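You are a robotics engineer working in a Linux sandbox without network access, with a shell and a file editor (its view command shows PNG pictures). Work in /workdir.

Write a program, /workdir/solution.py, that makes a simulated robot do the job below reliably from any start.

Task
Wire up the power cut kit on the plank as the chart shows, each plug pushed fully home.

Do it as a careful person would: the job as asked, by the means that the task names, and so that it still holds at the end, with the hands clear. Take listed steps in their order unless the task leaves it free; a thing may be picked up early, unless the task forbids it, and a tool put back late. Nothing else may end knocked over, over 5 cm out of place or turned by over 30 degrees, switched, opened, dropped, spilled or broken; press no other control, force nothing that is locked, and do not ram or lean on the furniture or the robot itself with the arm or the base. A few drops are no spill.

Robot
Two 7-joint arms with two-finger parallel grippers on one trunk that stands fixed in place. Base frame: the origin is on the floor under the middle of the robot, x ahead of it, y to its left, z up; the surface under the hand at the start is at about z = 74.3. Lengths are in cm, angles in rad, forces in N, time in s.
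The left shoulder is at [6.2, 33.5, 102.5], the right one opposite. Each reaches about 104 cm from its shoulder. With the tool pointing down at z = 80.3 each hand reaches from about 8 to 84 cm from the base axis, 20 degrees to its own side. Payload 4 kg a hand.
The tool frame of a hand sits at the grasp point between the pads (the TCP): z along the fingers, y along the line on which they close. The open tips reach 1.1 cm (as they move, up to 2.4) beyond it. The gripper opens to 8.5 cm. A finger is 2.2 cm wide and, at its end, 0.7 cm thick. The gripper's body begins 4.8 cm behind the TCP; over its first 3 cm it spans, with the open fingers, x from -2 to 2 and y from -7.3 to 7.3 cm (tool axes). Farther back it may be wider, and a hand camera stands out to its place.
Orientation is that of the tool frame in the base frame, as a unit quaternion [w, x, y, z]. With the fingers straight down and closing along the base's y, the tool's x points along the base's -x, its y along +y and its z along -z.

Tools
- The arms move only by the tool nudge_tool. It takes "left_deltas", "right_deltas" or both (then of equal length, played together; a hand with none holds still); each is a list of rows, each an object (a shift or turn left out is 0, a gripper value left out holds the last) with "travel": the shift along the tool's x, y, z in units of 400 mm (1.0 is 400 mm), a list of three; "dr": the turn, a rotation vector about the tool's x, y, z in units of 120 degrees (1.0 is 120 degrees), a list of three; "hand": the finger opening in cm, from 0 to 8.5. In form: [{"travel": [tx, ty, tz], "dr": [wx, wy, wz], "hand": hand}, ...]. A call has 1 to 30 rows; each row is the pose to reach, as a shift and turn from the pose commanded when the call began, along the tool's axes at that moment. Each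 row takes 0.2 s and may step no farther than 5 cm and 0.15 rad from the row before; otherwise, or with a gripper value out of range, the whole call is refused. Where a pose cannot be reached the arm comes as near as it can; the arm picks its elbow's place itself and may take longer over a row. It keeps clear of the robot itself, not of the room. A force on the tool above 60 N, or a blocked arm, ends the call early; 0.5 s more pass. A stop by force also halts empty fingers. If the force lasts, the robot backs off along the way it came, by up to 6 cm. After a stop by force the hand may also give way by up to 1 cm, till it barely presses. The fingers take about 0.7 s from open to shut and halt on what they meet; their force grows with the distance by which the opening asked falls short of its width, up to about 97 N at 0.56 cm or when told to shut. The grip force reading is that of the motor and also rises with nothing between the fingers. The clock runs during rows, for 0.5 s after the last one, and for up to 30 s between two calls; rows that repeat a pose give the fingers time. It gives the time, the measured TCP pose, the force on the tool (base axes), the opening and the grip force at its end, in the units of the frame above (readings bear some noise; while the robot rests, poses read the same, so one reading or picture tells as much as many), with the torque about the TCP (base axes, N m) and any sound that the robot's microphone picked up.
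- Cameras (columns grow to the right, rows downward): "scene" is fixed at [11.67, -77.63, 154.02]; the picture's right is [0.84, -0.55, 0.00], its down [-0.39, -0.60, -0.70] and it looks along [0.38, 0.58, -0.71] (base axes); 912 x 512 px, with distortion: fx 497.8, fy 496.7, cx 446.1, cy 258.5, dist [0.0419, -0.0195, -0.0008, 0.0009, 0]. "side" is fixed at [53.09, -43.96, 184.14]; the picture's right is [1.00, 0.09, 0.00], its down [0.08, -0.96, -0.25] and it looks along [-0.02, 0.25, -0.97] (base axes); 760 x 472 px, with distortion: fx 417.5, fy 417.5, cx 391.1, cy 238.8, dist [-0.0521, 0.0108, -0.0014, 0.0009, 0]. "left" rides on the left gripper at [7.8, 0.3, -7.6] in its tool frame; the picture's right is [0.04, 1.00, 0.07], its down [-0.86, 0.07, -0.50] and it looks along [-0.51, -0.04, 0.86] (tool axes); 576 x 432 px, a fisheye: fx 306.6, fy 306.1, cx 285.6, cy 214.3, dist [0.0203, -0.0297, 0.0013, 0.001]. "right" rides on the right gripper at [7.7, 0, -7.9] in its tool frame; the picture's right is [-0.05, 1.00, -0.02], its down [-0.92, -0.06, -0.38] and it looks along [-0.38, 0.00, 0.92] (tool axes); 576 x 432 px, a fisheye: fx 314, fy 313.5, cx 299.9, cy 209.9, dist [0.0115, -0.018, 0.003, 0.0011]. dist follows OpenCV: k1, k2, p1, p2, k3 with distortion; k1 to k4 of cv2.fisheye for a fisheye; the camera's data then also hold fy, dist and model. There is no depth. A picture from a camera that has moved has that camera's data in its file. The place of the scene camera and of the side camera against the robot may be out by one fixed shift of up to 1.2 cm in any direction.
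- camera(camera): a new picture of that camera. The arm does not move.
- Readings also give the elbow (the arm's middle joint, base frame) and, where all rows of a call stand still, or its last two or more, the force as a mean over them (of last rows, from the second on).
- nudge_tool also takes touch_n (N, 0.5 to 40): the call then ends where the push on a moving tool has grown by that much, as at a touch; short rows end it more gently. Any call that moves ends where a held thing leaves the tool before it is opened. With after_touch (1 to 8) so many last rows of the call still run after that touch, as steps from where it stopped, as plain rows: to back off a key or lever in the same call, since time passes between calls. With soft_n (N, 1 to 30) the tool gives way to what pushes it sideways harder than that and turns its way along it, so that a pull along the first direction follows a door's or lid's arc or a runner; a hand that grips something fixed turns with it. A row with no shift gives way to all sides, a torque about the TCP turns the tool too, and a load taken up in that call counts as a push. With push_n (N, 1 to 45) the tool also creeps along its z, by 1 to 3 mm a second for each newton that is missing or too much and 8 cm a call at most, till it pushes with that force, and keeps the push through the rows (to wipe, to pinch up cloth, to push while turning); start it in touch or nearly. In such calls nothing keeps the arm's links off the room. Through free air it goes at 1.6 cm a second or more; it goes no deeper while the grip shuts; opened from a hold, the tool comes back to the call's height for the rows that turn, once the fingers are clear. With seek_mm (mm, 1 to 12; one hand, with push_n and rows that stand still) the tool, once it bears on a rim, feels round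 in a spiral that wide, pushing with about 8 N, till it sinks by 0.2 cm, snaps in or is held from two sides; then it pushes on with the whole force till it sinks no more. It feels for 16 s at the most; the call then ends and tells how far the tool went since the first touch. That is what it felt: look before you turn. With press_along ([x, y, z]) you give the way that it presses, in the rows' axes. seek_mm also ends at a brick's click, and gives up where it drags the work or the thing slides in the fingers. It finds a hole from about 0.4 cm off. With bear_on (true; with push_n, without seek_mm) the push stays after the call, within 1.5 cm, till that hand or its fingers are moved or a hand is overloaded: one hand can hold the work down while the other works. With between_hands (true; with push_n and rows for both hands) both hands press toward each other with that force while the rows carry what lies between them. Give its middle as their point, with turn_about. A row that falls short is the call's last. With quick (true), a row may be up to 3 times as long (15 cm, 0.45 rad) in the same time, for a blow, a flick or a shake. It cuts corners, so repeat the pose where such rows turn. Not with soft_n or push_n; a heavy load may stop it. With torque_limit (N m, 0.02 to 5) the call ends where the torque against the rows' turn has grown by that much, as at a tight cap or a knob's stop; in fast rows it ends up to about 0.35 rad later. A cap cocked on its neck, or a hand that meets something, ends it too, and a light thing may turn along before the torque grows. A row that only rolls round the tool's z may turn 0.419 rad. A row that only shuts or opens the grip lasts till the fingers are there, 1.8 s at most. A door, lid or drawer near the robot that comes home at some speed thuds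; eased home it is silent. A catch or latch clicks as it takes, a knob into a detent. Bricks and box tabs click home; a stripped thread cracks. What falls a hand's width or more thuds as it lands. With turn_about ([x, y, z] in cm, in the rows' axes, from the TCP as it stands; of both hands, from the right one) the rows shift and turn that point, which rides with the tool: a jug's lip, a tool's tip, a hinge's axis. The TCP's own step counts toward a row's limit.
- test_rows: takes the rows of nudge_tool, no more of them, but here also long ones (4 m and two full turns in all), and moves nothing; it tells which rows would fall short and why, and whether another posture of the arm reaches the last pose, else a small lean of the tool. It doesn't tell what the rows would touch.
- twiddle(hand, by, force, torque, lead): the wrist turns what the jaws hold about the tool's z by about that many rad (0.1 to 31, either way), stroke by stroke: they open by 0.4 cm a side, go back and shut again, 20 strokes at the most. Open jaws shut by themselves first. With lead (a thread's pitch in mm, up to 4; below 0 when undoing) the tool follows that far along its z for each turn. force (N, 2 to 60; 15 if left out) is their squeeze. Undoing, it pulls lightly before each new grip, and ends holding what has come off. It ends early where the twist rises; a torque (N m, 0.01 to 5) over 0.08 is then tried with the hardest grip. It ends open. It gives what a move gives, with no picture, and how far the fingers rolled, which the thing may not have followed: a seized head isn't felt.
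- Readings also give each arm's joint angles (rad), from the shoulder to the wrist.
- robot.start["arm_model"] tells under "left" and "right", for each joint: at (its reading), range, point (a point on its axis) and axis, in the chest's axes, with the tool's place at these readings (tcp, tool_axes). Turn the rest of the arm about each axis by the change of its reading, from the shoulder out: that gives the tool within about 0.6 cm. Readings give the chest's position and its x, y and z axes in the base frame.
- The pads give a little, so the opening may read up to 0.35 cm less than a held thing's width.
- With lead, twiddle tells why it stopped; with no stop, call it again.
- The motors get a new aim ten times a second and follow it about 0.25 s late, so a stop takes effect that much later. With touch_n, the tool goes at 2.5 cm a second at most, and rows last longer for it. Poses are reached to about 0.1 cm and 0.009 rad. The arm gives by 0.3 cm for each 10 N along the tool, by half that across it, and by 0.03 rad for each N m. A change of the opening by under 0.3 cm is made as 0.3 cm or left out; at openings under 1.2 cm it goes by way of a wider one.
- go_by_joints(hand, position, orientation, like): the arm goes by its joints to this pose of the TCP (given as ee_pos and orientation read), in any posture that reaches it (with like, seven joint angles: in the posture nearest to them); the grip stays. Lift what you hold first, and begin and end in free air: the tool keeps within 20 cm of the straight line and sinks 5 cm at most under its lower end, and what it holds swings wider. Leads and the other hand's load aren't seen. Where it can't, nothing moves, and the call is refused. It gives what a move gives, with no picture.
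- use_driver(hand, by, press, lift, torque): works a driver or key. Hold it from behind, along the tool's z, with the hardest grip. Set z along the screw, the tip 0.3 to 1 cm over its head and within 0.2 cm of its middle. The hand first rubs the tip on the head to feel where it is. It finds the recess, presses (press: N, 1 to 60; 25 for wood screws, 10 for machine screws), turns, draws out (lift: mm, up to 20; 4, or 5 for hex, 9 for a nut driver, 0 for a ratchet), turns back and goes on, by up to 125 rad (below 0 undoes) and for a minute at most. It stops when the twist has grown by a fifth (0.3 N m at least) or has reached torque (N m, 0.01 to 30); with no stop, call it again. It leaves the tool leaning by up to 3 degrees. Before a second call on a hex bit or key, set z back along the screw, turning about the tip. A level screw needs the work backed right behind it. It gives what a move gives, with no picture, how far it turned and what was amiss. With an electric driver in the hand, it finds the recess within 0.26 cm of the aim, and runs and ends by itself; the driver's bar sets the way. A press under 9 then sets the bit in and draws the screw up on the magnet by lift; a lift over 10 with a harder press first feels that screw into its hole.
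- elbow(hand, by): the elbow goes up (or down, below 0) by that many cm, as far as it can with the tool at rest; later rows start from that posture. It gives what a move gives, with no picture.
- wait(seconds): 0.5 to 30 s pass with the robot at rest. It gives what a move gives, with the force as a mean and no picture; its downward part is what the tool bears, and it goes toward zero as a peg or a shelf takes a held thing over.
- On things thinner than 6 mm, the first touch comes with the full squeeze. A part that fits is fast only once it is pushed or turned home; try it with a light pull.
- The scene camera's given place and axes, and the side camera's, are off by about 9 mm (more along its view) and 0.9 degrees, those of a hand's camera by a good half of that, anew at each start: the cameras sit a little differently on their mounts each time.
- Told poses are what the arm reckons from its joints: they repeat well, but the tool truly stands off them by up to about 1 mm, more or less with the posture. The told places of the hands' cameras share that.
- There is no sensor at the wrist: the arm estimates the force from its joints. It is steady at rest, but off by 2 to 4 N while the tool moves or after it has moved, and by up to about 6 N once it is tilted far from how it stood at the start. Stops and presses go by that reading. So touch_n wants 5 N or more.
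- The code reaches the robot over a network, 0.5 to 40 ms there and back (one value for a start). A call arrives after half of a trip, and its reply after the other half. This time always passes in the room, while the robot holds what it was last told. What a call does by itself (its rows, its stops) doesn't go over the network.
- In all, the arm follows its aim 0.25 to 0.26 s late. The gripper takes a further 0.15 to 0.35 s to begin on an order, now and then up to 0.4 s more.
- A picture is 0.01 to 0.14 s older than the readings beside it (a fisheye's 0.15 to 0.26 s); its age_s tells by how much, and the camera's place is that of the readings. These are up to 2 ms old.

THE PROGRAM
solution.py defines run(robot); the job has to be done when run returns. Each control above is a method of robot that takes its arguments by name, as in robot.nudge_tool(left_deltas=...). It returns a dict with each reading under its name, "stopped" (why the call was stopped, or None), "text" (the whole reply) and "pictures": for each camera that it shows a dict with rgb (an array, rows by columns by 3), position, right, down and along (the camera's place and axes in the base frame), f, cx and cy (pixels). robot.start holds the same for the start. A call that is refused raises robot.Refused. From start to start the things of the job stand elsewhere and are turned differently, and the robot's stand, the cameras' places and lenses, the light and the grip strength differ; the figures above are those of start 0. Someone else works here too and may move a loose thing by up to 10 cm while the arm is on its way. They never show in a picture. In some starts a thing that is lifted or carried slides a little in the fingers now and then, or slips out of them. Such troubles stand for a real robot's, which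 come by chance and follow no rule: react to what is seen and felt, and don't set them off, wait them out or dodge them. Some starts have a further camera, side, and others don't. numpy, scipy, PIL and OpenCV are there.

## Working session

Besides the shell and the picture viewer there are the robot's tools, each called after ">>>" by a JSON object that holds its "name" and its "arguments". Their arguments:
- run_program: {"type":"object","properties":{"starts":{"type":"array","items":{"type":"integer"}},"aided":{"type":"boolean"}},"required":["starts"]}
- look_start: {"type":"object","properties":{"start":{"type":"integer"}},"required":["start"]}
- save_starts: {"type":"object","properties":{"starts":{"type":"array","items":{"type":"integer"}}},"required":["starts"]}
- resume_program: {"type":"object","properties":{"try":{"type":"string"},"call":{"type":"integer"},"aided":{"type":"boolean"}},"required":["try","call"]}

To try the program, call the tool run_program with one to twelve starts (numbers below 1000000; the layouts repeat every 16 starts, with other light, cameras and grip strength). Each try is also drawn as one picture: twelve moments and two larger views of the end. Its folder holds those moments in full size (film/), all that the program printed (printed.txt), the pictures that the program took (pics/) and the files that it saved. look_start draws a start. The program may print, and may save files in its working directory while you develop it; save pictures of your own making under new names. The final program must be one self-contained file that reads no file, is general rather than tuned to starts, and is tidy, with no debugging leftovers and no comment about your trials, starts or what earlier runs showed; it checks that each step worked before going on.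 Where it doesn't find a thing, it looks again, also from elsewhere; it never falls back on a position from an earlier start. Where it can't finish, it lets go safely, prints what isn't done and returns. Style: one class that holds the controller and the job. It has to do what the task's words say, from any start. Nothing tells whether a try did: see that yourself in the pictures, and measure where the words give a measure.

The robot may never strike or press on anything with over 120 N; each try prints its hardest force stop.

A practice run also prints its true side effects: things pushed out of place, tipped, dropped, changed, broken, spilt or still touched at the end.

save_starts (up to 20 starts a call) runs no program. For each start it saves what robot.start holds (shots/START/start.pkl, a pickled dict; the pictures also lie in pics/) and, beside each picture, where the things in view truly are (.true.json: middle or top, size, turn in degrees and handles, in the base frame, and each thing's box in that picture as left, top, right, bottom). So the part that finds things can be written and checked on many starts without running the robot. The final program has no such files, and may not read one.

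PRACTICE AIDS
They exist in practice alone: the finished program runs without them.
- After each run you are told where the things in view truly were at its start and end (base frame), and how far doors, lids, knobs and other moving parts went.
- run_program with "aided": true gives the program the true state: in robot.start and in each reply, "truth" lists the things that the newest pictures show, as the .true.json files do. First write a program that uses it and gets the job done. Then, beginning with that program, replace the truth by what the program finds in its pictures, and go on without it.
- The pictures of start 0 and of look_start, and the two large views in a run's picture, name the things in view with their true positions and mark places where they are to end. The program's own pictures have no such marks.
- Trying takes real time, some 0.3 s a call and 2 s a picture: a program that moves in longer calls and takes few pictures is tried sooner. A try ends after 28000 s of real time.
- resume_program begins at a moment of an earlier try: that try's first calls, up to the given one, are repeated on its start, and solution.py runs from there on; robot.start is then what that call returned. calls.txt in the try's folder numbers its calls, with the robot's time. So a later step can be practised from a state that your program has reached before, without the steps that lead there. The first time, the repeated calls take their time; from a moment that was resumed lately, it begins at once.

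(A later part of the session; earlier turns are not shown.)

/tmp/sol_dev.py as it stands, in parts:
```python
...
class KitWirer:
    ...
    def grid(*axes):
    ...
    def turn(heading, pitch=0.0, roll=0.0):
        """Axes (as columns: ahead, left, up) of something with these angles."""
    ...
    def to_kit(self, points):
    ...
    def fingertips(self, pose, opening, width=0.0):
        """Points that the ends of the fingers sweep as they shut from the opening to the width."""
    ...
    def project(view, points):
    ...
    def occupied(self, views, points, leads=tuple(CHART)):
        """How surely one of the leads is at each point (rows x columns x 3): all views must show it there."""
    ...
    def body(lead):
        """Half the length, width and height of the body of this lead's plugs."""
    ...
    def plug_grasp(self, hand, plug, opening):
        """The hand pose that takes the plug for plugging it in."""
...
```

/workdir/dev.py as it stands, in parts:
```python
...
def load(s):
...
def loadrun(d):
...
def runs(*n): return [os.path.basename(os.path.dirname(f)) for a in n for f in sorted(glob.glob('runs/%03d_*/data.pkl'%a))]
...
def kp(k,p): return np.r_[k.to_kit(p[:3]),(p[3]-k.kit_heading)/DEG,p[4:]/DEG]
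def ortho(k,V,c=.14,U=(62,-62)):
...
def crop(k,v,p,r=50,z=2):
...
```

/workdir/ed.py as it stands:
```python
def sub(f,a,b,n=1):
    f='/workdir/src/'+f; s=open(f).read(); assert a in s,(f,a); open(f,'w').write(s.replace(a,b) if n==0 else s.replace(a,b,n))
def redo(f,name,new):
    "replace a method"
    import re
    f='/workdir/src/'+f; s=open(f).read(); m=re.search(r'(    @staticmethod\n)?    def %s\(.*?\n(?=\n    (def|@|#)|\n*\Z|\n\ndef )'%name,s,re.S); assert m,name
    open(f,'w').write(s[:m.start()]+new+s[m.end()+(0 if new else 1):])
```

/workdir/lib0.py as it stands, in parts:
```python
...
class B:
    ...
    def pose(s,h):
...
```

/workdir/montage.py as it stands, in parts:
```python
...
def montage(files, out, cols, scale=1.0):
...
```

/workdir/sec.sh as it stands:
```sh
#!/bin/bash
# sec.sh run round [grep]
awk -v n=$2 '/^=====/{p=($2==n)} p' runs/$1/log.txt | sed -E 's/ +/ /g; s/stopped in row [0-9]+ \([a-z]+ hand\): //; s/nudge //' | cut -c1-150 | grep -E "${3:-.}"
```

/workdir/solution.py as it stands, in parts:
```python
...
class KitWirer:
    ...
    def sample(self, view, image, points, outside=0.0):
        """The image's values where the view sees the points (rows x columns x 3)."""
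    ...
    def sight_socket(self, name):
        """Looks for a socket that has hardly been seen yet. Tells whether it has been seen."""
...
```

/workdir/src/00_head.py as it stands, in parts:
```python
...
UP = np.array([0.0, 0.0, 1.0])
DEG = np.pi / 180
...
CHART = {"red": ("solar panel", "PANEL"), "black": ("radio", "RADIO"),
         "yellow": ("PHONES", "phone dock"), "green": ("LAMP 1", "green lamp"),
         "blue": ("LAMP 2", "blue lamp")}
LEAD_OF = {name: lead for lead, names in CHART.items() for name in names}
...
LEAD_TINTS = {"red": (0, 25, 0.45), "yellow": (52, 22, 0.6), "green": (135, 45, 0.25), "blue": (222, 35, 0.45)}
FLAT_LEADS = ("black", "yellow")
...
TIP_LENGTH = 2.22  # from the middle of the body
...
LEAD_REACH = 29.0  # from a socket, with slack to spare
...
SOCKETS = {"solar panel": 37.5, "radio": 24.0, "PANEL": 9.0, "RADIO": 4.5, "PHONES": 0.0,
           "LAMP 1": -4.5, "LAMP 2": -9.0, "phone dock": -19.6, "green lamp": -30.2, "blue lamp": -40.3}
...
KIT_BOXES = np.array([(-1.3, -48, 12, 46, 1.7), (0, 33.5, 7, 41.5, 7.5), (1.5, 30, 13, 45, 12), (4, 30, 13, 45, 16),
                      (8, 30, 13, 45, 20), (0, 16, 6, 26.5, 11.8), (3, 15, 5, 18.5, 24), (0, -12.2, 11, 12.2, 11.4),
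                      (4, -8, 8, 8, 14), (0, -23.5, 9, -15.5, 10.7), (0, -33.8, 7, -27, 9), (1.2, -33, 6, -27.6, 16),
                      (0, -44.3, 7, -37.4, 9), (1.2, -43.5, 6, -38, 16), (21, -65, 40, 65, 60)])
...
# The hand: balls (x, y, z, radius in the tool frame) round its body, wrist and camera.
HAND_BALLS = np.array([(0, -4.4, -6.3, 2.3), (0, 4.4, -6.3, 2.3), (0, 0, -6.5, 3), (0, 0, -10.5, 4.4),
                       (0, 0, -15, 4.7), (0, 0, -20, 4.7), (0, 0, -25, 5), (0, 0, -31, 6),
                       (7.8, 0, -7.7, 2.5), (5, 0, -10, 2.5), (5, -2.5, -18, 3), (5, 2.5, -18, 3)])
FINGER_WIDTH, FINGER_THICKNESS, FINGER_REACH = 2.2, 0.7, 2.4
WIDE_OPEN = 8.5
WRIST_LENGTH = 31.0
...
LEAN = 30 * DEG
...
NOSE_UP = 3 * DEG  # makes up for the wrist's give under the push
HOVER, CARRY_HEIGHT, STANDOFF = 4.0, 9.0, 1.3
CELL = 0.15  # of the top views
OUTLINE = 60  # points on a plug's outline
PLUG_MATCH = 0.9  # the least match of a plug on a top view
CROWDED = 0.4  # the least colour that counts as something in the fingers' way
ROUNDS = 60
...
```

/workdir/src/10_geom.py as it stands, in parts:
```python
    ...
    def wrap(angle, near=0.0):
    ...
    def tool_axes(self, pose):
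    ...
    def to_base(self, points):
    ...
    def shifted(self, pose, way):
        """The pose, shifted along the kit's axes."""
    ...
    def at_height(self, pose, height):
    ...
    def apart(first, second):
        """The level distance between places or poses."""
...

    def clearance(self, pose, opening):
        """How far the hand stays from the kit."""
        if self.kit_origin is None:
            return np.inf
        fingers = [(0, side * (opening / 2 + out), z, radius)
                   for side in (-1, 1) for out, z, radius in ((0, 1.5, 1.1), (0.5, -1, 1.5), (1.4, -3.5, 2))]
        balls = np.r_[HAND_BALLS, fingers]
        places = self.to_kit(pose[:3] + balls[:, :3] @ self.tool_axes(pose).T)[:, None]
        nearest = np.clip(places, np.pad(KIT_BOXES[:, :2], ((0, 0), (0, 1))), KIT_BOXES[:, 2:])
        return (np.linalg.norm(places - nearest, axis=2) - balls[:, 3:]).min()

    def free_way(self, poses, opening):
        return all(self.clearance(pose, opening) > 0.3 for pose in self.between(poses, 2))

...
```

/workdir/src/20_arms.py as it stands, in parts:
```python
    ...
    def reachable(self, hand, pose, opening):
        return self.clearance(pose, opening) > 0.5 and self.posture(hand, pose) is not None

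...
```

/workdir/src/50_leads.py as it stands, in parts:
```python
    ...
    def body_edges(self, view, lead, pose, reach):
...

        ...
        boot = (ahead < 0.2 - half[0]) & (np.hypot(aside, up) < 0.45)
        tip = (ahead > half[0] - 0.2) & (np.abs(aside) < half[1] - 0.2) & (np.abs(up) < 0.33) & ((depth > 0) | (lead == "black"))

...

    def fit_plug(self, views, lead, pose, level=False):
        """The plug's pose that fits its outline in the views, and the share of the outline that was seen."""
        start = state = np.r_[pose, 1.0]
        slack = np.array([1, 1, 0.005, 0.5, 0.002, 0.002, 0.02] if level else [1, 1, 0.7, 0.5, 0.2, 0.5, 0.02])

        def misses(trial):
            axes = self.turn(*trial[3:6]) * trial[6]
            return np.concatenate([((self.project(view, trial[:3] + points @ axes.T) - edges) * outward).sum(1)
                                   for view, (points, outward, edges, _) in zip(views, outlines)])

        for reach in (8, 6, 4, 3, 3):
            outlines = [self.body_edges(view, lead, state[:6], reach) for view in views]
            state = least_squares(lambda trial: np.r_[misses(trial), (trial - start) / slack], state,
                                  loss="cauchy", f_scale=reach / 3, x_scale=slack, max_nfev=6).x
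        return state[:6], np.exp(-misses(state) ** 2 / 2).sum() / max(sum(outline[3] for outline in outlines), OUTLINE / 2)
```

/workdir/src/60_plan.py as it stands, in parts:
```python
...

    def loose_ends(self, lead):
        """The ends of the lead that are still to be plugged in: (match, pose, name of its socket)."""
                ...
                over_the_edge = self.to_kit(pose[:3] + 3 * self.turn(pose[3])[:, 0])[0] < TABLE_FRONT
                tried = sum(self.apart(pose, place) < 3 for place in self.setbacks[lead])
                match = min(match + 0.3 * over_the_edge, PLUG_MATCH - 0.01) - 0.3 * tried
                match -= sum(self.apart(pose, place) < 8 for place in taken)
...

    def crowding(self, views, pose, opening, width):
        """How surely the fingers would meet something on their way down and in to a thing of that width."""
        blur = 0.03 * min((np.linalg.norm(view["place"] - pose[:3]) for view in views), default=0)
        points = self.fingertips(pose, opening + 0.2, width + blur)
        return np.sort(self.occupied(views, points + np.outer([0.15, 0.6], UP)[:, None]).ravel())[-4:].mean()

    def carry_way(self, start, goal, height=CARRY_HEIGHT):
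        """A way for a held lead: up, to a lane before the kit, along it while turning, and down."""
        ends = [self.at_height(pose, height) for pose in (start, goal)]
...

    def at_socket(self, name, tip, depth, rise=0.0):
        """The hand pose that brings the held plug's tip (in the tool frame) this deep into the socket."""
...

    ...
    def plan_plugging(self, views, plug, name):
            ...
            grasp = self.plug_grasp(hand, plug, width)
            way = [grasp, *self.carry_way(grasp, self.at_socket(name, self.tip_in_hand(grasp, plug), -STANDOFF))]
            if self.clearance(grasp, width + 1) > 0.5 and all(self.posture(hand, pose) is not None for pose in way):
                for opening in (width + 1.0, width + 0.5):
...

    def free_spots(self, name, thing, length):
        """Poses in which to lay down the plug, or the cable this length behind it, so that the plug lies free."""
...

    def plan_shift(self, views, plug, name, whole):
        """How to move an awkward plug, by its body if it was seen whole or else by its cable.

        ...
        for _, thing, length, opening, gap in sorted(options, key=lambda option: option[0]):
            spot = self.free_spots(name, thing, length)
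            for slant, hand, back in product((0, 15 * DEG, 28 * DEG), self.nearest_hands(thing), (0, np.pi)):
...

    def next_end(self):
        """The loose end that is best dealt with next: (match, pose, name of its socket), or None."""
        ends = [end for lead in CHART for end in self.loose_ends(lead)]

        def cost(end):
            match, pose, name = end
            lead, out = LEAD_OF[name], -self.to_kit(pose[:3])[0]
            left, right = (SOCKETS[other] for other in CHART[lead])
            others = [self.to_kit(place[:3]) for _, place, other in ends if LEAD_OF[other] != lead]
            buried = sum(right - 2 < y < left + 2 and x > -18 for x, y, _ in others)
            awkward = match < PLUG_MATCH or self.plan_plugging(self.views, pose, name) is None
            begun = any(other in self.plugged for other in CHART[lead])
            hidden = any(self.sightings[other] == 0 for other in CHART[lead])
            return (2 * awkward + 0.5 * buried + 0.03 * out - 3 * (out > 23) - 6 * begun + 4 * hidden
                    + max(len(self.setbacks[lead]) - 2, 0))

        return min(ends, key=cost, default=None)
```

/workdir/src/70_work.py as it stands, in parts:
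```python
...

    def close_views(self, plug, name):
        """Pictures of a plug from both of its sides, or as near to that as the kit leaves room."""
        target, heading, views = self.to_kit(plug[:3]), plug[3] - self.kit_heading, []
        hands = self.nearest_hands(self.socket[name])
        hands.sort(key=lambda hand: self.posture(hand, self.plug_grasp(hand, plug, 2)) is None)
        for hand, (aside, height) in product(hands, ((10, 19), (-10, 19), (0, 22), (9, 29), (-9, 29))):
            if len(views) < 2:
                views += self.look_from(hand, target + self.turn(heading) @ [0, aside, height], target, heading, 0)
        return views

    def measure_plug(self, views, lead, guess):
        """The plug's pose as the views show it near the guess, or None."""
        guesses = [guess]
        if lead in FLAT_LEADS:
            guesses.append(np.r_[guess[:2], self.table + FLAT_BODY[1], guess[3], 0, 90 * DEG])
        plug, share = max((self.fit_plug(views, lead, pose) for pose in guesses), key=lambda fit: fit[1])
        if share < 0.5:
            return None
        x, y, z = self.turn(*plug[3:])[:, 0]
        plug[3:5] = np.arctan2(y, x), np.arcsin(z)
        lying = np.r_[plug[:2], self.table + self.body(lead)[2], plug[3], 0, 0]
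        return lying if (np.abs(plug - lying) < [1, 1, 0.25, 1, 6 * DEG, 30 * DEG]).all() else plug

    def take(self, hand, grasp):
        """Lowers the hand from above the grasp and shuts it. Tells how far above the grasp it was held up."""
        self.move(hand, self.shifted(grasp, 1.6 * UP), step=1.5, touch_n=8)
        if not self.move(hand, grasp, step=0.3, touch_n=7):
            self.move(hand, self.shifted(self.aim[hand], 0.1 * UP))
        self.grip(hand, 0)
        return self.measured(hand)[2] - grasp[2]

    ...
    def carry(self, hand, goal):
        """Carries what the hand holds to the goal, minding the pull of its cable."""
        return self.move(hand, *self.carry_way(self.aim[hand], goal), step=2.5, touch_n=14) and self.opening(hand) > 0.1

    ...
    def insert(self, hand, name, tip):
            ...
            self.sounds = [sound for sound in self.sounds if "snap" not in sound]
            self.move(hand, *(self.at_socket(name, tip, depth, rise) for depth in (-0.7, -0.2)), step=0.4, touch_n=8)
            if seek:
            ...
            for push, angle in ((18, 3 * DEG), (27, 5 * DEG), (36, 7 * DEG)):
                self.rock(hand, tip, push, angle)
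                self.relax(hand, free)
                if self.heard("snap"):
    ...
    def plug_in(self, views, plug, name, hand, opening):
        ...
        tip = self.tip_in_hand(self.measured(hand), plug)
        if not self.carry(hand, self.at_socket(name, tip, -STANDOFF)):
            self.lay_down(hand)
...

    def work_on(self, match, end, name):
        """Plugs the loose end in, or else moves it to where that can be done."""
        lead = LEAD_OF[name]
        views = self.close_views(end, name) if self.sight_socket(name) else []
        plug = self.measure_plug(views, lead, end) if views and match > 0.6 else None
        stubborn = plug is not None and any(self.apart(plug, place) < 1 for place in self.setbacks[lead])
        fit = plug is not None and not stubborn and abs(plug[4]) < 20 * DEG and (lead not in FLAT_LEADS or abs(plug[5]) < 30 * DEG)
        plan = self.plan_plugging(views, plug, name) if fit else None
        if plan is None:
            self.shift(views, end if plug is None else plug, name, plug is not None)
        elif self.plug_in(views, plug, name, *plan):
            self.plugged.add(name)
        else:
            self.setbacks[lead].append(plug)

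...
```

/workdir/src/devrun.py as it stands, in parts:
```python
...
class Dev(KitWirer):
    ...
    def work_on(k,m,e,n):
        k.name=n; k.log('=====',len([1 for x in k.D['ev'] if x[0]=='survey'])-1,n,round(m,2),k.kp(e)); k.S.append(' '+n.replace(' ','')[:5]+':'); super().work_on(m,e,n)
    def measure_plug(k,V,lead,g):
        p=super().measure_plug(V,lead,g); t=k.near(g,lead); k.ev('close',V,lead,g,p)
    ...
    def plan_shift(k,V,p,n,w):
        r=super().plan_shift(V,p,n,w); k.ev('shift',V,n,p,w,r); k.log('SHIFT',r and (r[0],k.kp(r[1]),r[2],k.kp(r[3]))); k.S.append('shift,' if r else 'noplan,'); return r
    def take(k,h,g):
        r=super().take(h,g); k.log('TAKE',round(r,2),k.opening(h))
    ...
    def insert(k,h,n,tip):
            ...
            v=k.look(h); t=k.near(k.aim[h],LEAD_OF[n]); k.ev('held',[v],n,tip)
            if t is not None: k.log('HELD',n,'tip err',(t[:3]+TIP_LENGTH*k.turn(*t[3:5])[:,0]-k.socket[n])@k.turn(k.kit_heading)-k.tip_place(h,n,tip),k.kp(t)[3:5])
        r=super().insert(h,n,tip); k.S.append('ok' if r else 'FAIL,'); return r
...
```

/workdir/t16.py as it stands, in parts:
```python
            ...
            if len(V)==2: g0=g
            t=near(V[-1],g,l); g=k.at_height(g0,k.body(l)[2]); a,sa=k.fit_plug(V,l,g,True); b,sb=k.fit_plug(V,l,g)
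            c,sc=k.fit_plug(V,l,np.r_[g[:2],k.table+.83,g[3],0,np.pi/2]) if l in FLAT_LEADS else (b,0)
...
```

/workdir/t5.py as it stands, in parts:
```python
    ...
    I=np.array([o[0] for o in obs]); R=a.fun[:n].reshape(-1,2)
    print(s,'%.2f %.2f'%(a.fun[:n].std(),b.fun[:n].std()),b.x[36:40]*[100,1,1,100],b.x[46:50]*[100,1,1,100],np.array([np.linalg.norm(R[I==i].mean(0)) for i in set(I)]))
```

```bash
cd /workdir; cat > sv.py <<'E'
from dev import *
import sys
ims=[]
for a in sys.argv[1:]:
    d,ns,*u=a.split(':'); ns=list(map(int,ns.split(','))); k,ev=loadrun(d); n=-1; U=(float(u[0])+30,float(u[0])-30) if u else (60,-60); c=.16
    px=lambda p:(int((U[0]-k.to_kit(p[:3])[1])/c),int((6-k.to_kit(p[:3])[0])/c))
    for e in ev:
        if e[0]=='survey':
            n+=1
            if n in ns: im=ortho(k,e[1],c,U); im=(255*(im/255.)**.75).astype(np.uint8); cv2.putText(im,'%s/%d'%(d[9:],n),(2,255),0,.5,(0,255,255),1); ims.append(im)
        if e[0]=='shift' and n in ns and e[5]: cv2.arrowedLine(im,px(e[5][1]),px(e[5][3]),(255,255,255),1)
        if e[0]=='close' and n in ns: cv2.circle(im,px(e[3]),16,(255,255,255),1)
montage(ims,'v/a.png',4 if u else 2)
E
python3 sv.py 013_start27:17,18,19,20,22,24:-22 013_start2:12,13,14,16,17,19:-25 013_start29:2,3,4,5:-20; ./sec.sh 013_start27 20 | tail -14 | head -7;  ./sec.sh 013_start2 16 | tail -14 | head -7; python3 - <<'E'
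from dev import *
ims=[]
for d,N in (('013_start0',11),('013_start0',0),('013_start6',2)):
    k,ev=loadrun(d); n=-1
    for e in ev:
        n+=e[0]=='survey'
        if n==N and e[0]=='close' and len(e[1])==3:
            for v in e[1]:
                im,pr=crop(k,v,e[4],60,2); im=(255*(im/255.)**.6).astype(np.uint8); ims.append(im); p=e[4]
                for P in pr(p[:3]+(k.grid(*[[-1,1]]*3)*k.body('black'))@k.turn(*p[3:]).T): cv2.circle(im,tuple(map(int,P)),1,(0,255,255))
montage(ims,'v/b.png',6)
E
```

```text
 r [-17.09 -15.77 4.07 15.06 -0.01 -0.11] [0. 0.5 1.5] 1.73 1422.0 
 r [-17.11 -15.75 2.64 15.06 -0.02 -0.23] [1.1 0.7 3.1] 1.75 1423.7 
 r [-17.03 -15.8 2.59 15.06 0.24 0.21] [2.9 0.3 3.6] 0.29 1429.2 
TAKE 0.13 0.29
 r [ -9.93 -23.88 9.12 15.42 0.39 0.66] [ 3.4 5.3 -0.1] 0.31 1439.2 the force on the tool changed by as much as was asked; the 
 r [-10.99 -23.76 3.13 15.42 0.37 0.32] [4.3 7.9 3.3] 0.31 1442.6 
 r [-10.88 -23.51 3.27 15.3 0.1 -0.24] [ 1.5 1. -0.1] 1.61 1445.4 
 r [-11.74 -4.19 2.5 108.04 0. -0. ] [-1.1 0.5 0.6] 1.19 1233.0 
TAKE -0.0 1.19
 r [-16.97 -0.05 2.74 68.48 -0.05 -0.1 ] [-0.9 0.1 -0.5] 1.19 1243.8 
 r [-16.97 -0.05 2.75 68.48 -0.05 -0.1 ] [-0.8 0.1 -0.4] 2.21 1244.9 
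 r [-16.95 -0.06 7.82 68.64 -0.05 -0.1 ] [-1.3 0.9 -2.4] 2.21 1247.4 
 r [-16.98 -0.03 11.04 68.48 -0.05 -0.1 ] [-0.5 -0.2 -2.2] 2.21 1248.3 
 r [-18.86 -12.49 27.2 0.17 8.79 -0.07] [-1.7 0.6 -0.6] 8.53 1251.0 thud
```

View /workdir/v/a.png

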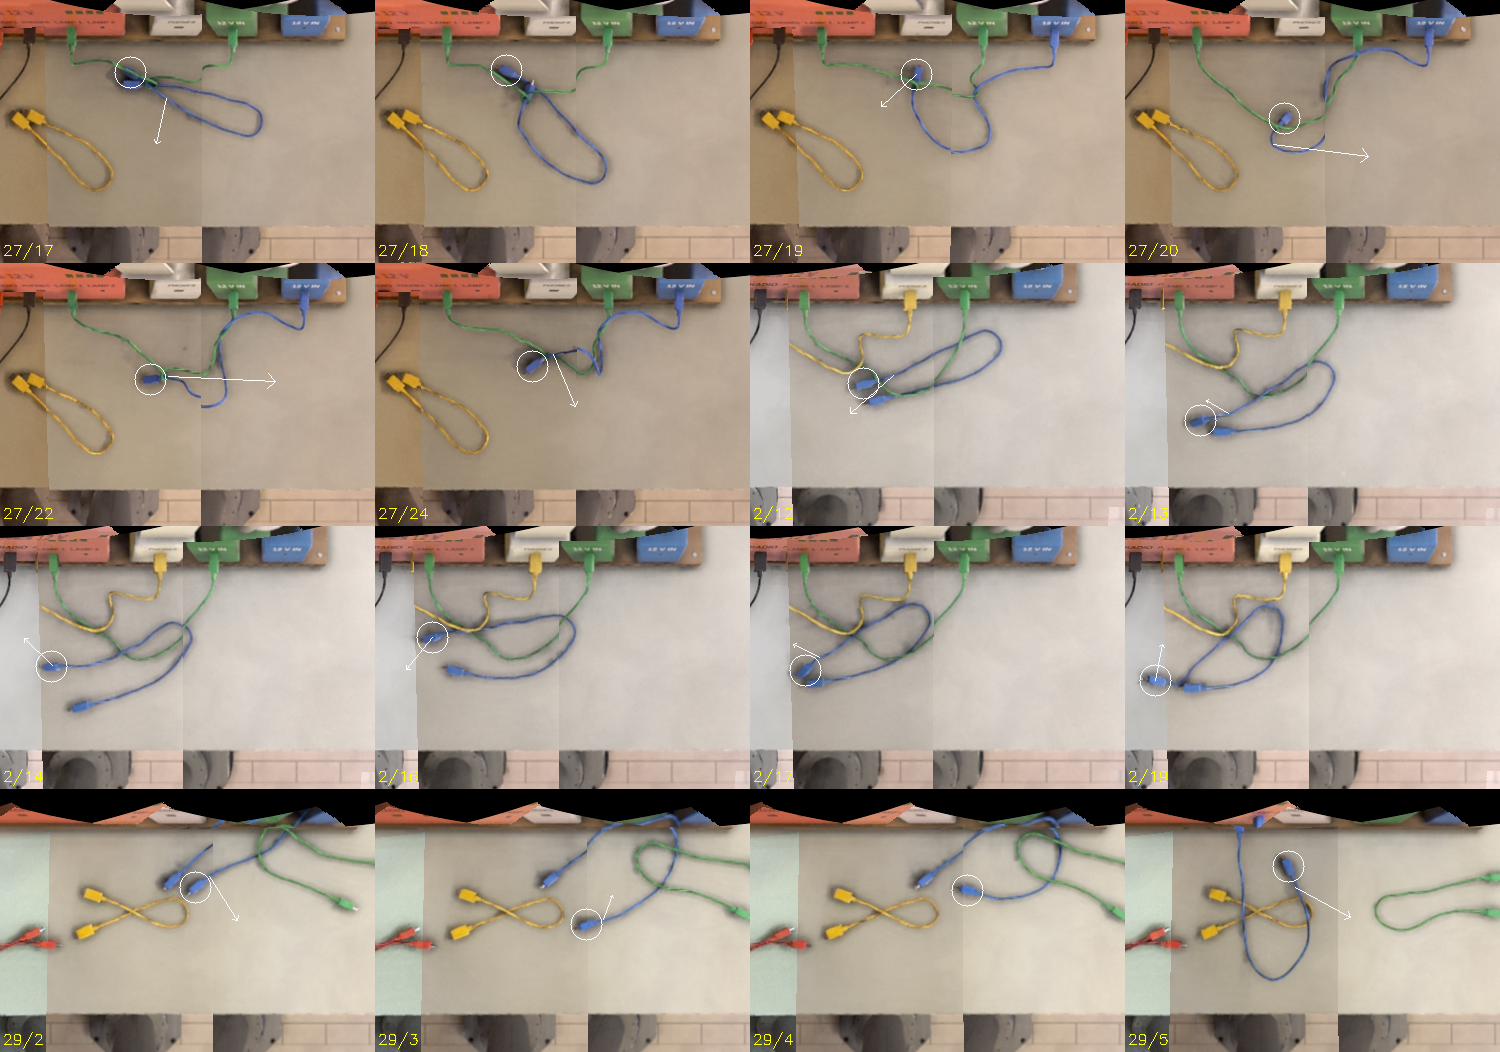

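View /workdir/v/b.png

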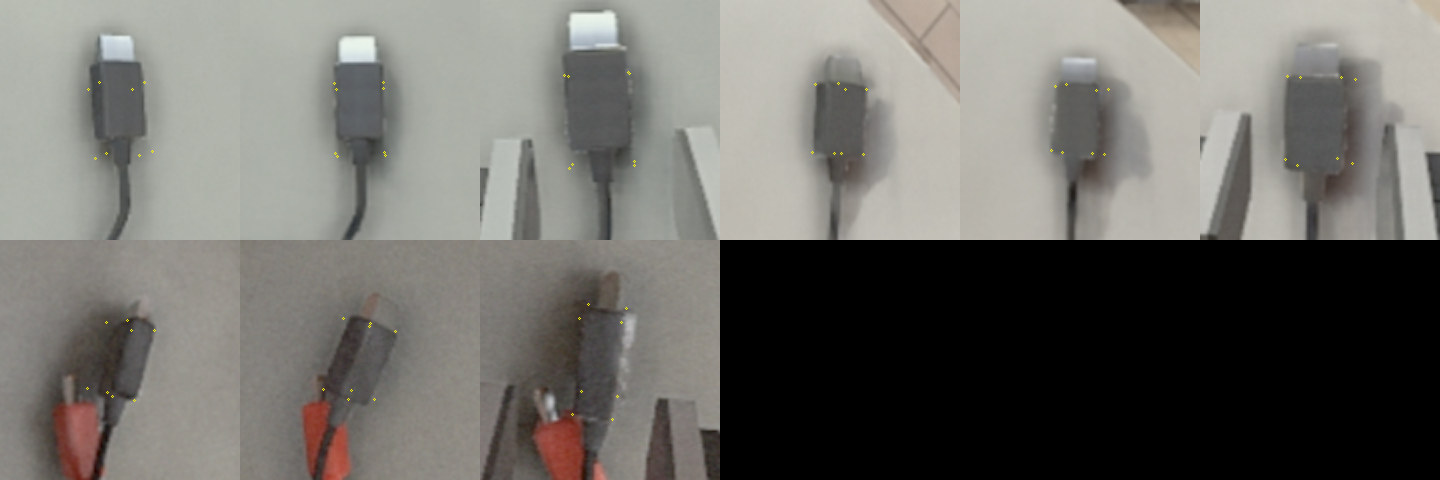

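```bash
cd /workdir; python3 - <<'E'
from ed import *
sub('50_leads.py','''(np.abs(up) < 0.33) & ((depth > 0) | (lead == "black"))''','''(np.abs(up) < 0.33) & (depth > 0)''')
redo('50_leads.py','fit_plug','''    def fit_plug(self, views, lead, pose, level=False):
        """The plug's pose that fits its outline in the views, and the share of the outline that was seen.

        With level, the plug keeps the height, pitch and roll of the pose."""
        start = state = np.r_[pose, 1.0, 0.4]  # then the plug's size, and how far edges bleed outward in pixels
        slack = np.array([1, 1, 0.5, 0.5, 0.2, 0.3, 0.02, 0.2]) * np.where([0, 0, level, 0, level, level, 0, 0], 0.01, 1)
        corners = self.grid(*[[-1, 1]] * 3) * self.body(lead)

        def misses(trial):
            axes = self.turn(*trial[3:6]) * trial[6]
            return trial[7] + np.concatenate([((self.project(view, trial[:3] + points @ axes.T) - edges) * outward).sum(1)
                                              for view, (points, outward, edges, _) in zip(views, outlines)])

        def residuals(trial):
            sunk = self.table - trial[2] - corners @ self.turn(*trial[3:6])[2]
            return np.r_[misses(trial), (trial - start) / slack, np.tile(np.maximum(8 * sunk, 0), 8)]

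        for reach in (8, 6, 4, 3, 3):
            outlines = [self.body_edges(view, lead, state[:6], reach) for view in views]
            state = least_squares(residuals, state, loss="cauchy", f_scale=reach / 3, x_scale=slack, max_nfev=6).x
        return state[:6], np.exp(-misses(state) ** 2 / 2).sum() / max(sum(outline[3] for outline in outlines), OUTLINE / 2)
''')
E
sed -i 's/            t=near(V\[-1\],g,l); g=k.at_height(g0,k.body(l)\[2\]); a,sa=k.fit_plug(V,l,g,True); b,sb=k.fit_plug(V,l,g)/            if len(V)==2 and l in FLAT_LEADS: continue\n            t=near(V[-1],g,l); g=k.at_height(g0,k.body(l)[2]); a,sa=max((k.fit_plug(V,l,g+np.r_[s*k.turn(g[3])[:,0],0,0,0],True) for s in (-.4,.4)),key=lambda f:f[1]); g=a; b,sb=k.fit_plug(V,l,g)/' t16.py; time python3 t16.py 13; python3 - <<'E'
import pickle,numpy as np
R=pickle.load(open('/tmp/R.pkl','rb'))
for d,n,l,nv,z,p,F in R:
    if l in('black','yellow'): print(d,n,l[0],nv,'z%.1f p%d'%(z,p),*['|%.2f %.1f %.1f %.1f p%d r%d'%(s,*e) for s,e in F[:2]],'|%.2f'%F[2][0])
for flat in (1,0):
    Q=[F for d,n,l,nv,z,p,F in R if l not in('black','yellow') and (abs(p)<2 and z<.68)==flat]; x=[F[1][0]-F[0][0] for F in Q]; print(flat,len(x),np.percentile(x,[0,10,25,50,75,90,100]).round(2)); print(np.percentile([F[1][1] for F in Q],[5,50,95],axis=0).round(2))
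E
```

```text
0 0 b 3 z0.5 p0 |0.59 -0.0 -0.1 0.0 p0 r0 |0.58 -0.0 -0.1 0.0 p0 r4 |0.64
0 4 y 3 z0.7 p-9 |0.68 -0.0 -0.1 -0.0 p8 r0 |0.82 -0.1 -0.1 -0.0 p0 r-3 |0.41
0 6 y 3 z0.6 p0 |0.73 -0.0 0.0 -0.1 p0 r0 |0.83 -0.0 0.0 0.3 p-1 r5 |0.73
0 10 y 3 z0.7 p0 |0.76 0.1 -0.1 0.0 p0 r0 |0.77 0.1 -0.1 0.0 p-1 r12 |0.59
0 11 b 3 z0.6 p-5 |0.79 0.1 0.1 -0.1 p4 r0 |0.83 0.1 0.2 0.2 p1 r18 |0.65
0 14 b 3 z0.8 p0 |0.59 0.1 -0.1 0.0 p0 r0 |0.67 0.1 -0.1 0.0 p0 r-30 |0.78
14 0 y 3 z0.5 p0 |0.85 0.1 -0.0 0.0 p0 r0 |0.86 0.1 -0.1 0.1 p-2 r-2 |0.70
14 2 y 3 z0.7 p0 |0.84 0.0 -0.0 0.0 p0 r0 |0.85 0.0 0.0 0.0 p-1 r9 |0.69
14 6 b 3 z0.5 p0 |0.76 0.0 0.0 0.0 p0 r0 |0.84 0.0 0.1 0.0 p0 r5 |0.68
14 10 b 3 z0.6 p-4 |0.75 0.1 0.1 -0.1 p3 r0 |0.73 0.1 0.0 0.0 p-1 r1 |0.59
2 6 b 3 z0.5 p0 |0.84 0.1 0.1 0.0 p0 r0 |0.85 0.1 0.1 -0.0 p0 r0 |0.65
2 7 b 3 z0.5 p0 |0.83 0.1 -0.0 0.0 p0 r0 |0.83 0.1 -0.0 0.0 p0 r3 |0.65
2 9 y 3 z0.5 p-1 |0.88 -0.0 0.0 -0.0 p0 r0 |0.89 -0.0 0.0 -0.0 p0 r0 |0.69
2 11 y 3 z0.5 p0 |0.87 -0.1 -0.1 -0.0 p0 r0 |0.88 -0.1 -0.1 -0.0 p0 r-1 |0.58
27 1 b 3 z0.5 p0 |0.79 0.0 0.1 0.0 p0 r0 |0.68 -0.0 0.3 0.3 p1 r24 |0.64
27 3 b 3 z0.5 p0 |0.84 -0.0 0.0 -0.0 p0 r0 |0.84 -0.0 0.0 -0.0 p0 r0 |0.63
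29 10 y 3 z0.5 p-1 |0.80 -0.0 -0.0 0.0 p0 r0 |0.85 -0.0 -0.0 0.1 p0 r-4 |0.54
29 12 y 3 z0.5 p-1 |0.91 -0.0 0.0 0.0 p0 r0 |0.91 -0.0 0.0 0.1 p1 r1 |0.59
6 0 b 3 z0.5 p0 |0.88 -0.0 -0.2 0.0 p0 r0 |0.89 -0.0 -0.1 0.1 p0 r2 |0.70
6 2 b 3 z1.2 p-8 |0.44 -0.6 0.4 -0.7 p7 r0 |0.44 -0.6 0.4 -0.6 p0 r0 |0.50
6 7 b 3 z0.7 p-7 |0.78 0.0 0.0 -0.2 p6 r0 |0.77 0.0 0.1 0.0 p-2 r0 |0.69
6 11 y 3 z0.5 p0 |0.85 0.0 0.0 0.0 p0 r0 |0.85 0.0 -0.0 0.1 p-2 r-2 |0.84
6 12 y 3 z0.5 p0 |0.79 0.1 0.1 0.2 p0 r0 |0.84 0.1 0.1 0.2 p0 r2 |0.54
1 89 [-0.05  0.    0.01  0.03  0.07  0.16  0.23]
[[-7.000e-02 -1.000e-01 -3.000e-02 -2.630e+00 -2.810e+01]
 [ 2.000e-02  0.000e+00  7.000e-02 -6.200e-01 -3.500e+00]
 [ 9.000e-02  7.000e-02  2.900e-01  2.100e-01  1.667e+01]]
0 41 [0.   0.03 0.06 0.11 0.28 0.4  0.5 ]
[[-1.200e-01 -1.000e-01 -9.000e-02 -4.470e+00 -2.054e+01]
 [-0.000e+00 -1.000e-02  4.000e-02  1.800e-01 -2.090e+00]
 [ 8.000e-02  9.000e-02  2.700e-01  2.560e+00  2.259e+01]]
real	0m54.911s
user	0m54.550s
sys	0m0.376s
```

```bash
cd /workdir; cat > t17.py <<'E'
from dev import *
import sys
ims=[]
for d in runs(int(sys.argv[1])):
    k,ev=loadrun(d); n=-1
    for e in ev:
        if e[0]=='survey': n+=1
        if e[0]=='shift' and e[4]:
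            _,V,name,p,w,r=e; w=2*k.body(LEAD_OF[name])[1]; g=k.plug_grasp('left',p,w)
            P=k.fingertips(g,w+.7,w+.7)+np.outer([.15,.6],UP)[:,None]
            c=[np.sort(k.occupied(V,P,ls).ravel())[-8:].mean() for ls in (['black'],list(LEAD_TINTS))]
            if max(c)>.4:
                im=np.hstack([crop(k,v,p,36,1.1)[0] for v in V]); cv2.putText(im,'%.2f %.2f'%tuple(c),(2,12),0,.45,(0,255,255),1); ims.append((max(c[0]-.4,c[1]),im))
            for v in V: v.pop('leads',0)
montage([i for _,i in sorted(ims,key=lambda a:-a[0])],'v/a.png',9)
E
python3 t17.py 13
```

```text
(no output)
```

View /workdir/v/a.png

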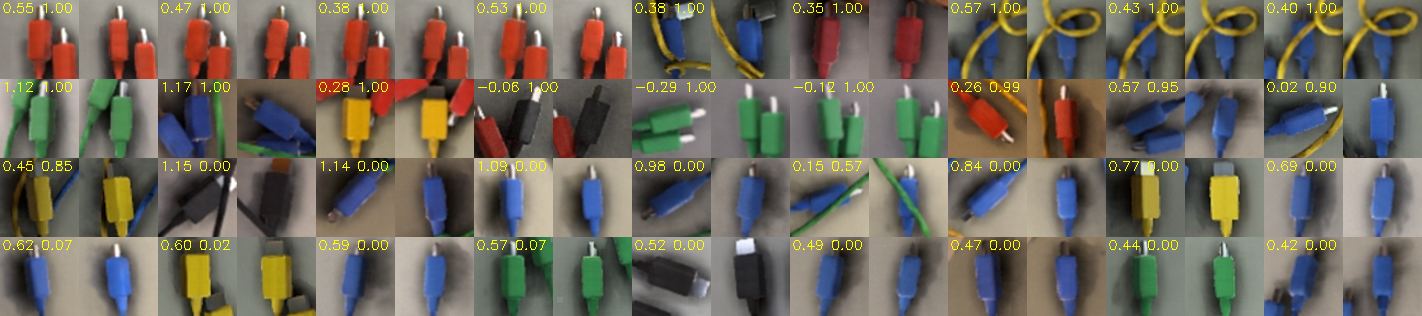

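```bash
cd /workdir; python3 - <<'E'
from ed import *
redo('50_leads.py','occupied','''    def occupied(self, views, points, leads):
        """How surely one of the leads is at each point (rows x columns x 3): all views must show it there."""
        seen = [np.full(points.shape[:2], np.nan)]
        for view in views:
            colours = self.lead_colours(view)
            shown = np.where(colours["clear"] > 0, np.max([colours[lead] for lead in leads], 0), np.float32("nan"))
            seen.append(self.sample(view, shown, points, np.nan))
        return np.nan_to_num(np.fmin.reduce(seen))
''')
redo('60_plan.py','crowding','''    def crowding(self, views, pose, opening, width):
        """How surely the fingers would meet a lead on their way down and in to a thing of that width.

        The black lead is left to touch, because contact shadows look just like it."""
        blur = 0.035 * min((np.linalg.norm(view["place"] - pose[:3]) for view in views), default=0)
        points = self.fingertips(pose, opening + 0.2, width + blur) + np.outer([0.15, 0.6], UP)[:, None]
        return np.sort(self.occupied(views, points, LEAD_TINTS).ravel())[-6:].mean()
''')
sub('00_head.py','CROWDED = 0.4','CROWDED = 0.5')
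sub('00_head.py','(0, -4.4, -6.3, 2.3), (0, 4.4, -6.3, 2.3)','(0, -4.1, -6.3, 2.3), (0, 4.1, -6.3, 2.3)')
sub('00_head.py','WIDE_OPEN = 8.5','WIDE_OPEN, EMPTY = 8.5, 0.02')
redo('10_geom.py','clearance','''    def clearance(self, pose, opening):
        """How far the hand stays from the kit and the plugs in it."""
        if self.kit_origin is None:
            return np.inf
        fingers = [(0, side * (opening / 2 + out), z, radius)
                   for side in (-1, 1) for out, z, radius in ((0, 1.5, 1.1), (0.5, -1, 1.5), (1.4, -3.5, 2))]
        balls = np.r_[HAND_BALLS, fingers]
        boxes = np.array([*KIT_BOXES, *((-4.5, SOCKETS[name] - 0.7, 0, SOCKETS[name] + 0.7, 5.3) for name in self.plugged)])
        places = self.to_kit(pose[:3] + balls[:, :3] @ self.tool_axes(pose).T)[:, None]
        nearest = np.clip(places, np.pad(boxes[:, :2], ((0, 0), (0, 1))), boxes[:, 2:])
        return (np.linalg.norm(places - nearest, axis=2) - balls[:, 3:]).min()
''')
sub('10_geom.py','self.clearance(pose, opening) > 0.3','self.clearance(pose, opening) > 0.2')
sub('20_arms.py','self.clearance(pose, opening) > 0.5','self.clearance(pose, opening) > 0.3')
sub('60_plan.py','self.clearance(grasp, width + 1) > 0.5','self.clearance(grasp, width + 1) > 0.3')
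redo('60_plan.py','carry_way','''    def carry_way(self, start, goal):
        """A way for a held lead: up, to a lane before the kit, along it while turning, and down."""
        ends = [self.at_height(pose, CARRY_HEIGHT) for pose in (start, goal)]
        for lane in min(self.to_kit(goal[:3])[0], -10) - np.array([0, 4, 8]):
            way = [ends[0], *(self.shifted(end, [lane - self.to_kit(end[:3])[0], 0, 0]) for end in ends), ends[1]]
            if self.free_way(way[1:3], 3):
                break
        return way + [goal]
''')
redo('60_plan.py','at_socket','''    def at_socket(self, name, tip, place=(-STANDOFF, 0, 0)):
        """The hand pose that brings the held plug's tip (in the tool frame) to this place from the socket's mouth."""
        pose = np.r_[self.socket[name], self.kit_heading, LEAN + NOSE_UP, 0]
        pose[:3] -= self.tool_axes(pose) @ tip
        return self.shifted(pose, place)
''')
sub('60_plan.py','self.tip_in_hand(grasp, plug), -STANDOFF)','self.tip_in_hand(grasp, plug))')
sub('70_work.py','self.at_socket(name, tip, -STANDOFF)','self.at_socket(name, tip)')
redo('60_plan.py','free_spots','''    def free_spot(self, name, thing, length):
        """The pose in which to lay down the plug, or the cable this length behind it, so that the plug lies free."""
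        lead = LEAD_OF[name]
        heading = self.wrap(thing[3] - self.kit_heading, 0.7 if name == CHART[lead][0] else -0.7)
        swing = np.clip(heading, -1.2, 1.2) - heading
        spots = self.to_base(self.grid(np.arange(-22, -10), np.arange(-45, 46), [thing[2] - self.table]))
        plugs = spots + length * self.turn(thing[3] + swing)[:, 0]
        bare = np.max([self.charts[other] - 0.3 * (other == "black") for other in CHART], 0) < 0.3
        room = self.on_map(CELL * cv2.distanceTransform(bare.astype(np.uint8), cv2.DIST_L2, 5), plugs[None])[0]
        backward = np.maximum((thing[:3] - spots) @ self.turn(thing[3])[:, 0], 0)
        merit = (np.minimum(room, 4.5) - 0.1 * self.apart(spots, thing) - 0.15 * backward
                 - 0.04 * self.apart(plugs, self.socket[name]) - 0.02 * (self.to_kit(plugs)[:, 0] + 15) ** 2)
        for other in self.plugged.intersection(CHART[lead]):
            merit -= np.maximum(self.apart(spots, self.socket[other]) + length - LEAD_REACH, 0)
        return np.r_[spots[merit.argmax()], thing[3] + swing, 0, 0]
''')
sub('70_work.py','self.free_spots(','self.free_spot(')
redo('60_plan.py','plan_shift','''    def holds(self, views, plug, lead, whole):
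        """Where a lead's end can be pinched, the best first: (pose, length to the plug, opening, gap to the table).

        That is the plug's body if it was seen whole, alone or with what lies beside it, and its cable."""
        holds = []
        if whole:
            width = 2 * self.body(lead)[1 if abs(plug[5]) < 45 * DEG else 2]
            holds += [(0, plug, 0, width, 0.1), (1, plug, 0, width, 0.5)]
            holds += [(5, plug + np.r_[aside * self.turn(plug[3])[:, 1], 0, 0, 0], 0, width + 2, 0.1) for aside in (-0.9, 0.9)]
        for length, pose in enumerate(self.trace(self.charts[lead], plug)[1:16], 3):
            near = self.grid([0], np.linspace(-0.5, 0.5, 9), np.arange(0, 2.5, 0.2)) @ self.turn(pose[3]).T
            if self.occupied(views, pose[:3] + near[None], [lead]).max() > 0.25:
                holds.append((0.5 * length, pose, length, 0.7, -0.05))

        def cost(hold):
            least, thing, _, width, gap = hold
            upright = np.r_[thing[:2], self.table + gap + FINGER_REACH, thing[3], 0, 0]
            return least + 10 * self.crowding(views, upright, width + 0.9, width) + 3 * self.tried(lead, thing, 0.8)

        return [(thing, length, width + 0.9, gap) for _, thing, length, width, gap in sorted(holds, key=cost)]

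    def plan_shift(self, views, plug, name, whole):
        """How to move an awkward end of a lead: the hand, the grasp, the opening and where to let go; or None."""
        for thing, length, opening, gap in self.holds(views, plug, LEAD_OF[name], whole):
            spot = self.free_spot(name, thing, length)
            swing = spot[3] - thing[3]
            slants = np.array([0, 9] if length else [0, 9, 18, 27]) * DEG
            for slant, hand, back in product(slants, self.nearest_hands(thing), (0, np.pi)):
                heading = thing[3] + back - self.kit_heading
                grasp = np.r_[thing[:2], self.table, thing[3] + back, slant * np.cos(heading), -slant * np.sin(heading)]
                grasp[:3] -= (FINGER_REACH - 0.2) * self.tool_axes(grasp)[:, 2]
                grasp = self.unwound(hand, self.off_table(grasp, opening, gap - slant))
                goal = np.r_[spot[:3] + self.turn(swing) @ (grasp - thing)[:3] + 0.3 * UP, grasp[3] + swing, grasp[4:]]
                if self.reachable(hand, grasp, opening) and self.reachable(hand, goal, opening):
                    self.setbacks[LEAD_OF[name]].append(thing)
                    return hand, grasp, opening, goal
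        return None
''')
sub('60_plan.py','self.off_table(grasp, opening, gap - slant)','self.off_table(grasp, opening, min(gap, 0) if slant else gap)')
sub('60_plan.py','''    def loose_ends(self, lead):''','''    def tried(self, lead, pose, radius):
        """How often the lead has been taken near there without getting plugged in."""
        return sum(self.apart(pose, place) < radius for place in self.setbacks[lead])

    def loose_ends(self, lead):''')
sub('60_plan.py','''                tried = sum(self.apart(pose, place) < 3 for place in self.setbacks[lead])
''','')
sub('60_plan.py','- 0.3 * tried','- 0.3 * self.tried(lead, pose, 3)')
redo('60_plan.py','next_end','''    def next_end(self):
        """The loose end that is best dealt with next: (match, pose, name of its socket), or None."""
        ends = [end for lead in CHART for end in self.loose_ends(lead)]

        def cost(end):
            match, pose, name = end
            lead, out = LEAD_OF[name], -self.to_kit(pose[:3])[0]
            left, right = (SOCKETS[other] for other in CHART[lead])
            others = [self.to_kit(place[:3]) for _, place, other in ends if LEAD_OF[other] != lead]
            would_bury = sum(np.clip((x + 22) / 10, 0, 1.5) for x, y, _ in others if right - 3 < y < left + 3)
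            awkward = match < PLUG_MATCH or self.plan_plugging(self.views, pose, name) is None
            at_risk = not 9 < out < 23
            begun = any(other in self.plugged for other in CHART[lead])
            hidden = any(self.sightings[other] == 0 for other in CHART[lead])
            return (2 * would_bury + awkward + 0.03 * out - 1.5 * at_risk - 8 * begun + 4 * hidden
                    + 0.8 * self.tried(lead, pose, 1.5) + max(len(self.setbacks[lead]) - 4, 0))

        return min(ends, key=cost, default=None)
''')
redo('70_work.py','close_views','''    def close_views(self, plug, name):
        """Pictures of a plug from above and from both sides, as far as the kit leaves room."""
        target, heading, views = self.to_kit(plug[:3]), plug[3] - self.kit_heading, []
        hands = self.nearest_hands(self.socket[name])
        hands.sort(key=lambda hand: self.posture(hand, self.plug_grasp(hand, plug, 2)) is None)
        for hand, (aside, height) in product(hands, ((10, 19), (0, 20), (-10, 19), (8, 30), (-8, 30))):
            if len(views) < 3:
                views += self.look_from(hand, target + self.turn(heading) @ [0, aside, height], target, heading, 0)
        return views
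''')
redo('70_work.py','measure_plug','')
open('/workdir/src/50_leads.py','a').write('''
    def measure_plug(self, views, lead, guess):
        """The plug's pose as the views show it near the guess, or None."""
        length, width, height = self.body(lead)
        lying = np.r_[guess[:2], self.table + height, guess[3], 0, 0]
        ahead = np.r_[self.turn(guess[3])[:, 0], 0, 0, 0]
        fits = [self.fit_plug(views, lead, lying + shift * ahead, level=True) for shift in (-0.4, 0.4)]
        lying = max(fits, key=lambda fit: fit[1])[0]
        tilted, share = self.fit_plug(views, lead, lying)
        resting = self.table + height * np.cos(tilted[4]) + length * abs(np.sin(tilted[4]))
        if abs(tilted[4]) > 3.5 * DEG or tilted[2] > resting + 0.3:
            fits.append((np.r_[tilted[:2], tilted[2] if tilted[2] > resting + 0.2 else resting, tilted[3:5], 0], share - 0.02))
        if lead in FLAT_LEADS:
            on_edge, share = self.fit_plug(views, lead, lying + [0, 0, width - height, 0, 0, 90 * DEG])
            x, y, _ = self.turn(*on_edge[3:])[:, 0]
            fits.append((np.r_[on_edge[:3], np.arctan2(y, x), 0, 90 * DEG], share - 0.08))
        plug, share = max(fits, key=lambda fit: fit[1])
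        return plug if share > 0.45 else None
''')
redo('70_work.py','take','''    def take(self, hand, grasp):
        """Lowers the hand from above the grasp and shuts it. Tells how far above the grasp it was held up."""
        if self.move(hand, self.shifted(grasp, 1.5 * UP), step=1.5, touch_n=8):
            self.move(hand, grasp, step=0.3, touch_n=7)
        self.grip(hand, 0)
        return self.measured(hand)[2] - grasp[2]
''')
sub('70_work.py','self.opening(hand) > 0.1','self.opening(hand) > EMPTY',0)
sub('70_work.py','''self.move(hand, *(self.at_socket(name, tip, depth, rise) for depth in (-0.7, -0.2)), step=0.4, touch_n=8)''','''self.move(hand, *(self.at_socket(name, tip, (depth, 0, rise)) for depth in (-0.7, -0.2)), step=0.4, touch_n=8)''')
sub('70_work.py','''                self.rock(hand, tip, push, angle)
''','''                square = self.at_socket(name, tip, self.tip_place(hand, name, tip))
                if np.abs(square - self.aim[hand])[3:].max() > DEG:
                    self.move(hand, square)
                self.rock(hand, tip, push, angle)
''')
redo('70_work.py','work_on','''    def work_on(self, match, end, name):
        """Plugs the loose end in, or else moves it to where that can be done."""
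        lead, plan = LEAD_OF[name], None
        views = self.close_views(end, name) if self.sight_socket(name) else []
        plug = self.measure_plug(views, lead, end) if views and match > 0.6 else None
        if plug is not None and np.abs(plug[4:]).max() < 35 * DEG and not self.tried(lead, plug, 0.5):
            plan = self.plan_plugging(views, plug, name)
        if plan is None:
            self.shift(views, end if plug is None else plug, name, plug is not None)
        elif self.plug_in(views, plug, name, *plan):
            self.plugged.add(name)
        else:
            self.setbacks[lead].append(plug)
''')
sub('devrun.py','''k.log('HELD',n,'tip err',(t[:3]+TIP_LENGTH*k.turn(*t[3:5])[:,0]''','''k.log('HELD',n,'tip err',(t[:3]+TIP_LENGTH*k.turn(k.kit_heading,t[4])[:,0]''')
sub('devrun.py',"k.S.append('shift,' if r else 'noplan,')","k.S.append('shift(%s),'%k.why(V,p,n,w) if r else 'noplan,')")
sub('devrun.py',"    def take(k","""    def why(k,V,p,n,whole):
        w=2*k.body(LEAD_OF[n])[1]; g=k.plug_grasp('left',p,w)
        return '-' if not whole else 'edge' if p[5] else 'tilt' if abs(p[4])>35*DEG else 'kit' if k.clearance(g,w+1)<.3 else 'crowd' if k.crowding(V,g,w+.5,w)>=CROWDED else 'reach' if not k.plan_plugging(V,p,n) else 'tried'
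    def take(k""")
E
cat src/[0-9]*.py src/devrun.py > solution.py; python3 -c "import solution"; python3 t13.py | cut -c1-22 | tr '\n' ' '; python3 - <<'E'
from dev import *
k,ev=loadrun('013_start0')
for e in ev[:24]:
    if e[0]=='close':
        p=k.measure_plug(e[1],e[2],e[3]); print(e[2],len(e[1]),p is not None and kp(k,p)[[2,4,5]],end=';')
E
```

```text
0 1.9 next blue lamp | 17 1.9 next blue lamp  2 1.8 next solar panel 19 1.8 next blue lamp  4 1.8 next blue lamp | 21 1.8 next blue lamp  6 1.8 next blue lamp | 23 1.8 next green lamp 8 1.8 next blue lamp | 25 1.8 next solar pane 10 1.9 next solar pane 27 1.9 next blue lamp  12 1.8 next blue lamp  29 1.8 next LAMP 2 | r 14 1.8 next solar pane 31 1.8 next solar pane black 2 [ 0.82  0.   90.  ];black 3 [ 0.49 -0.    0.02];blue 2 [ 0.6  -0.01 -0.03];blue 2 [ 0.6  -0.01 -0.  ];yellow 2 [ 0.58  0.   90.  ];yellow 2 [ 0.56  0.   90.  ];yellow 3 [ 0.65 -7.64  0.  ];yellow 2 [ 0.76 -0.01 -0.  ];yellow 2 [ 0.49 -0.   -0.03];yellow 3 [ 0.49 -0.01 -0.02];
```

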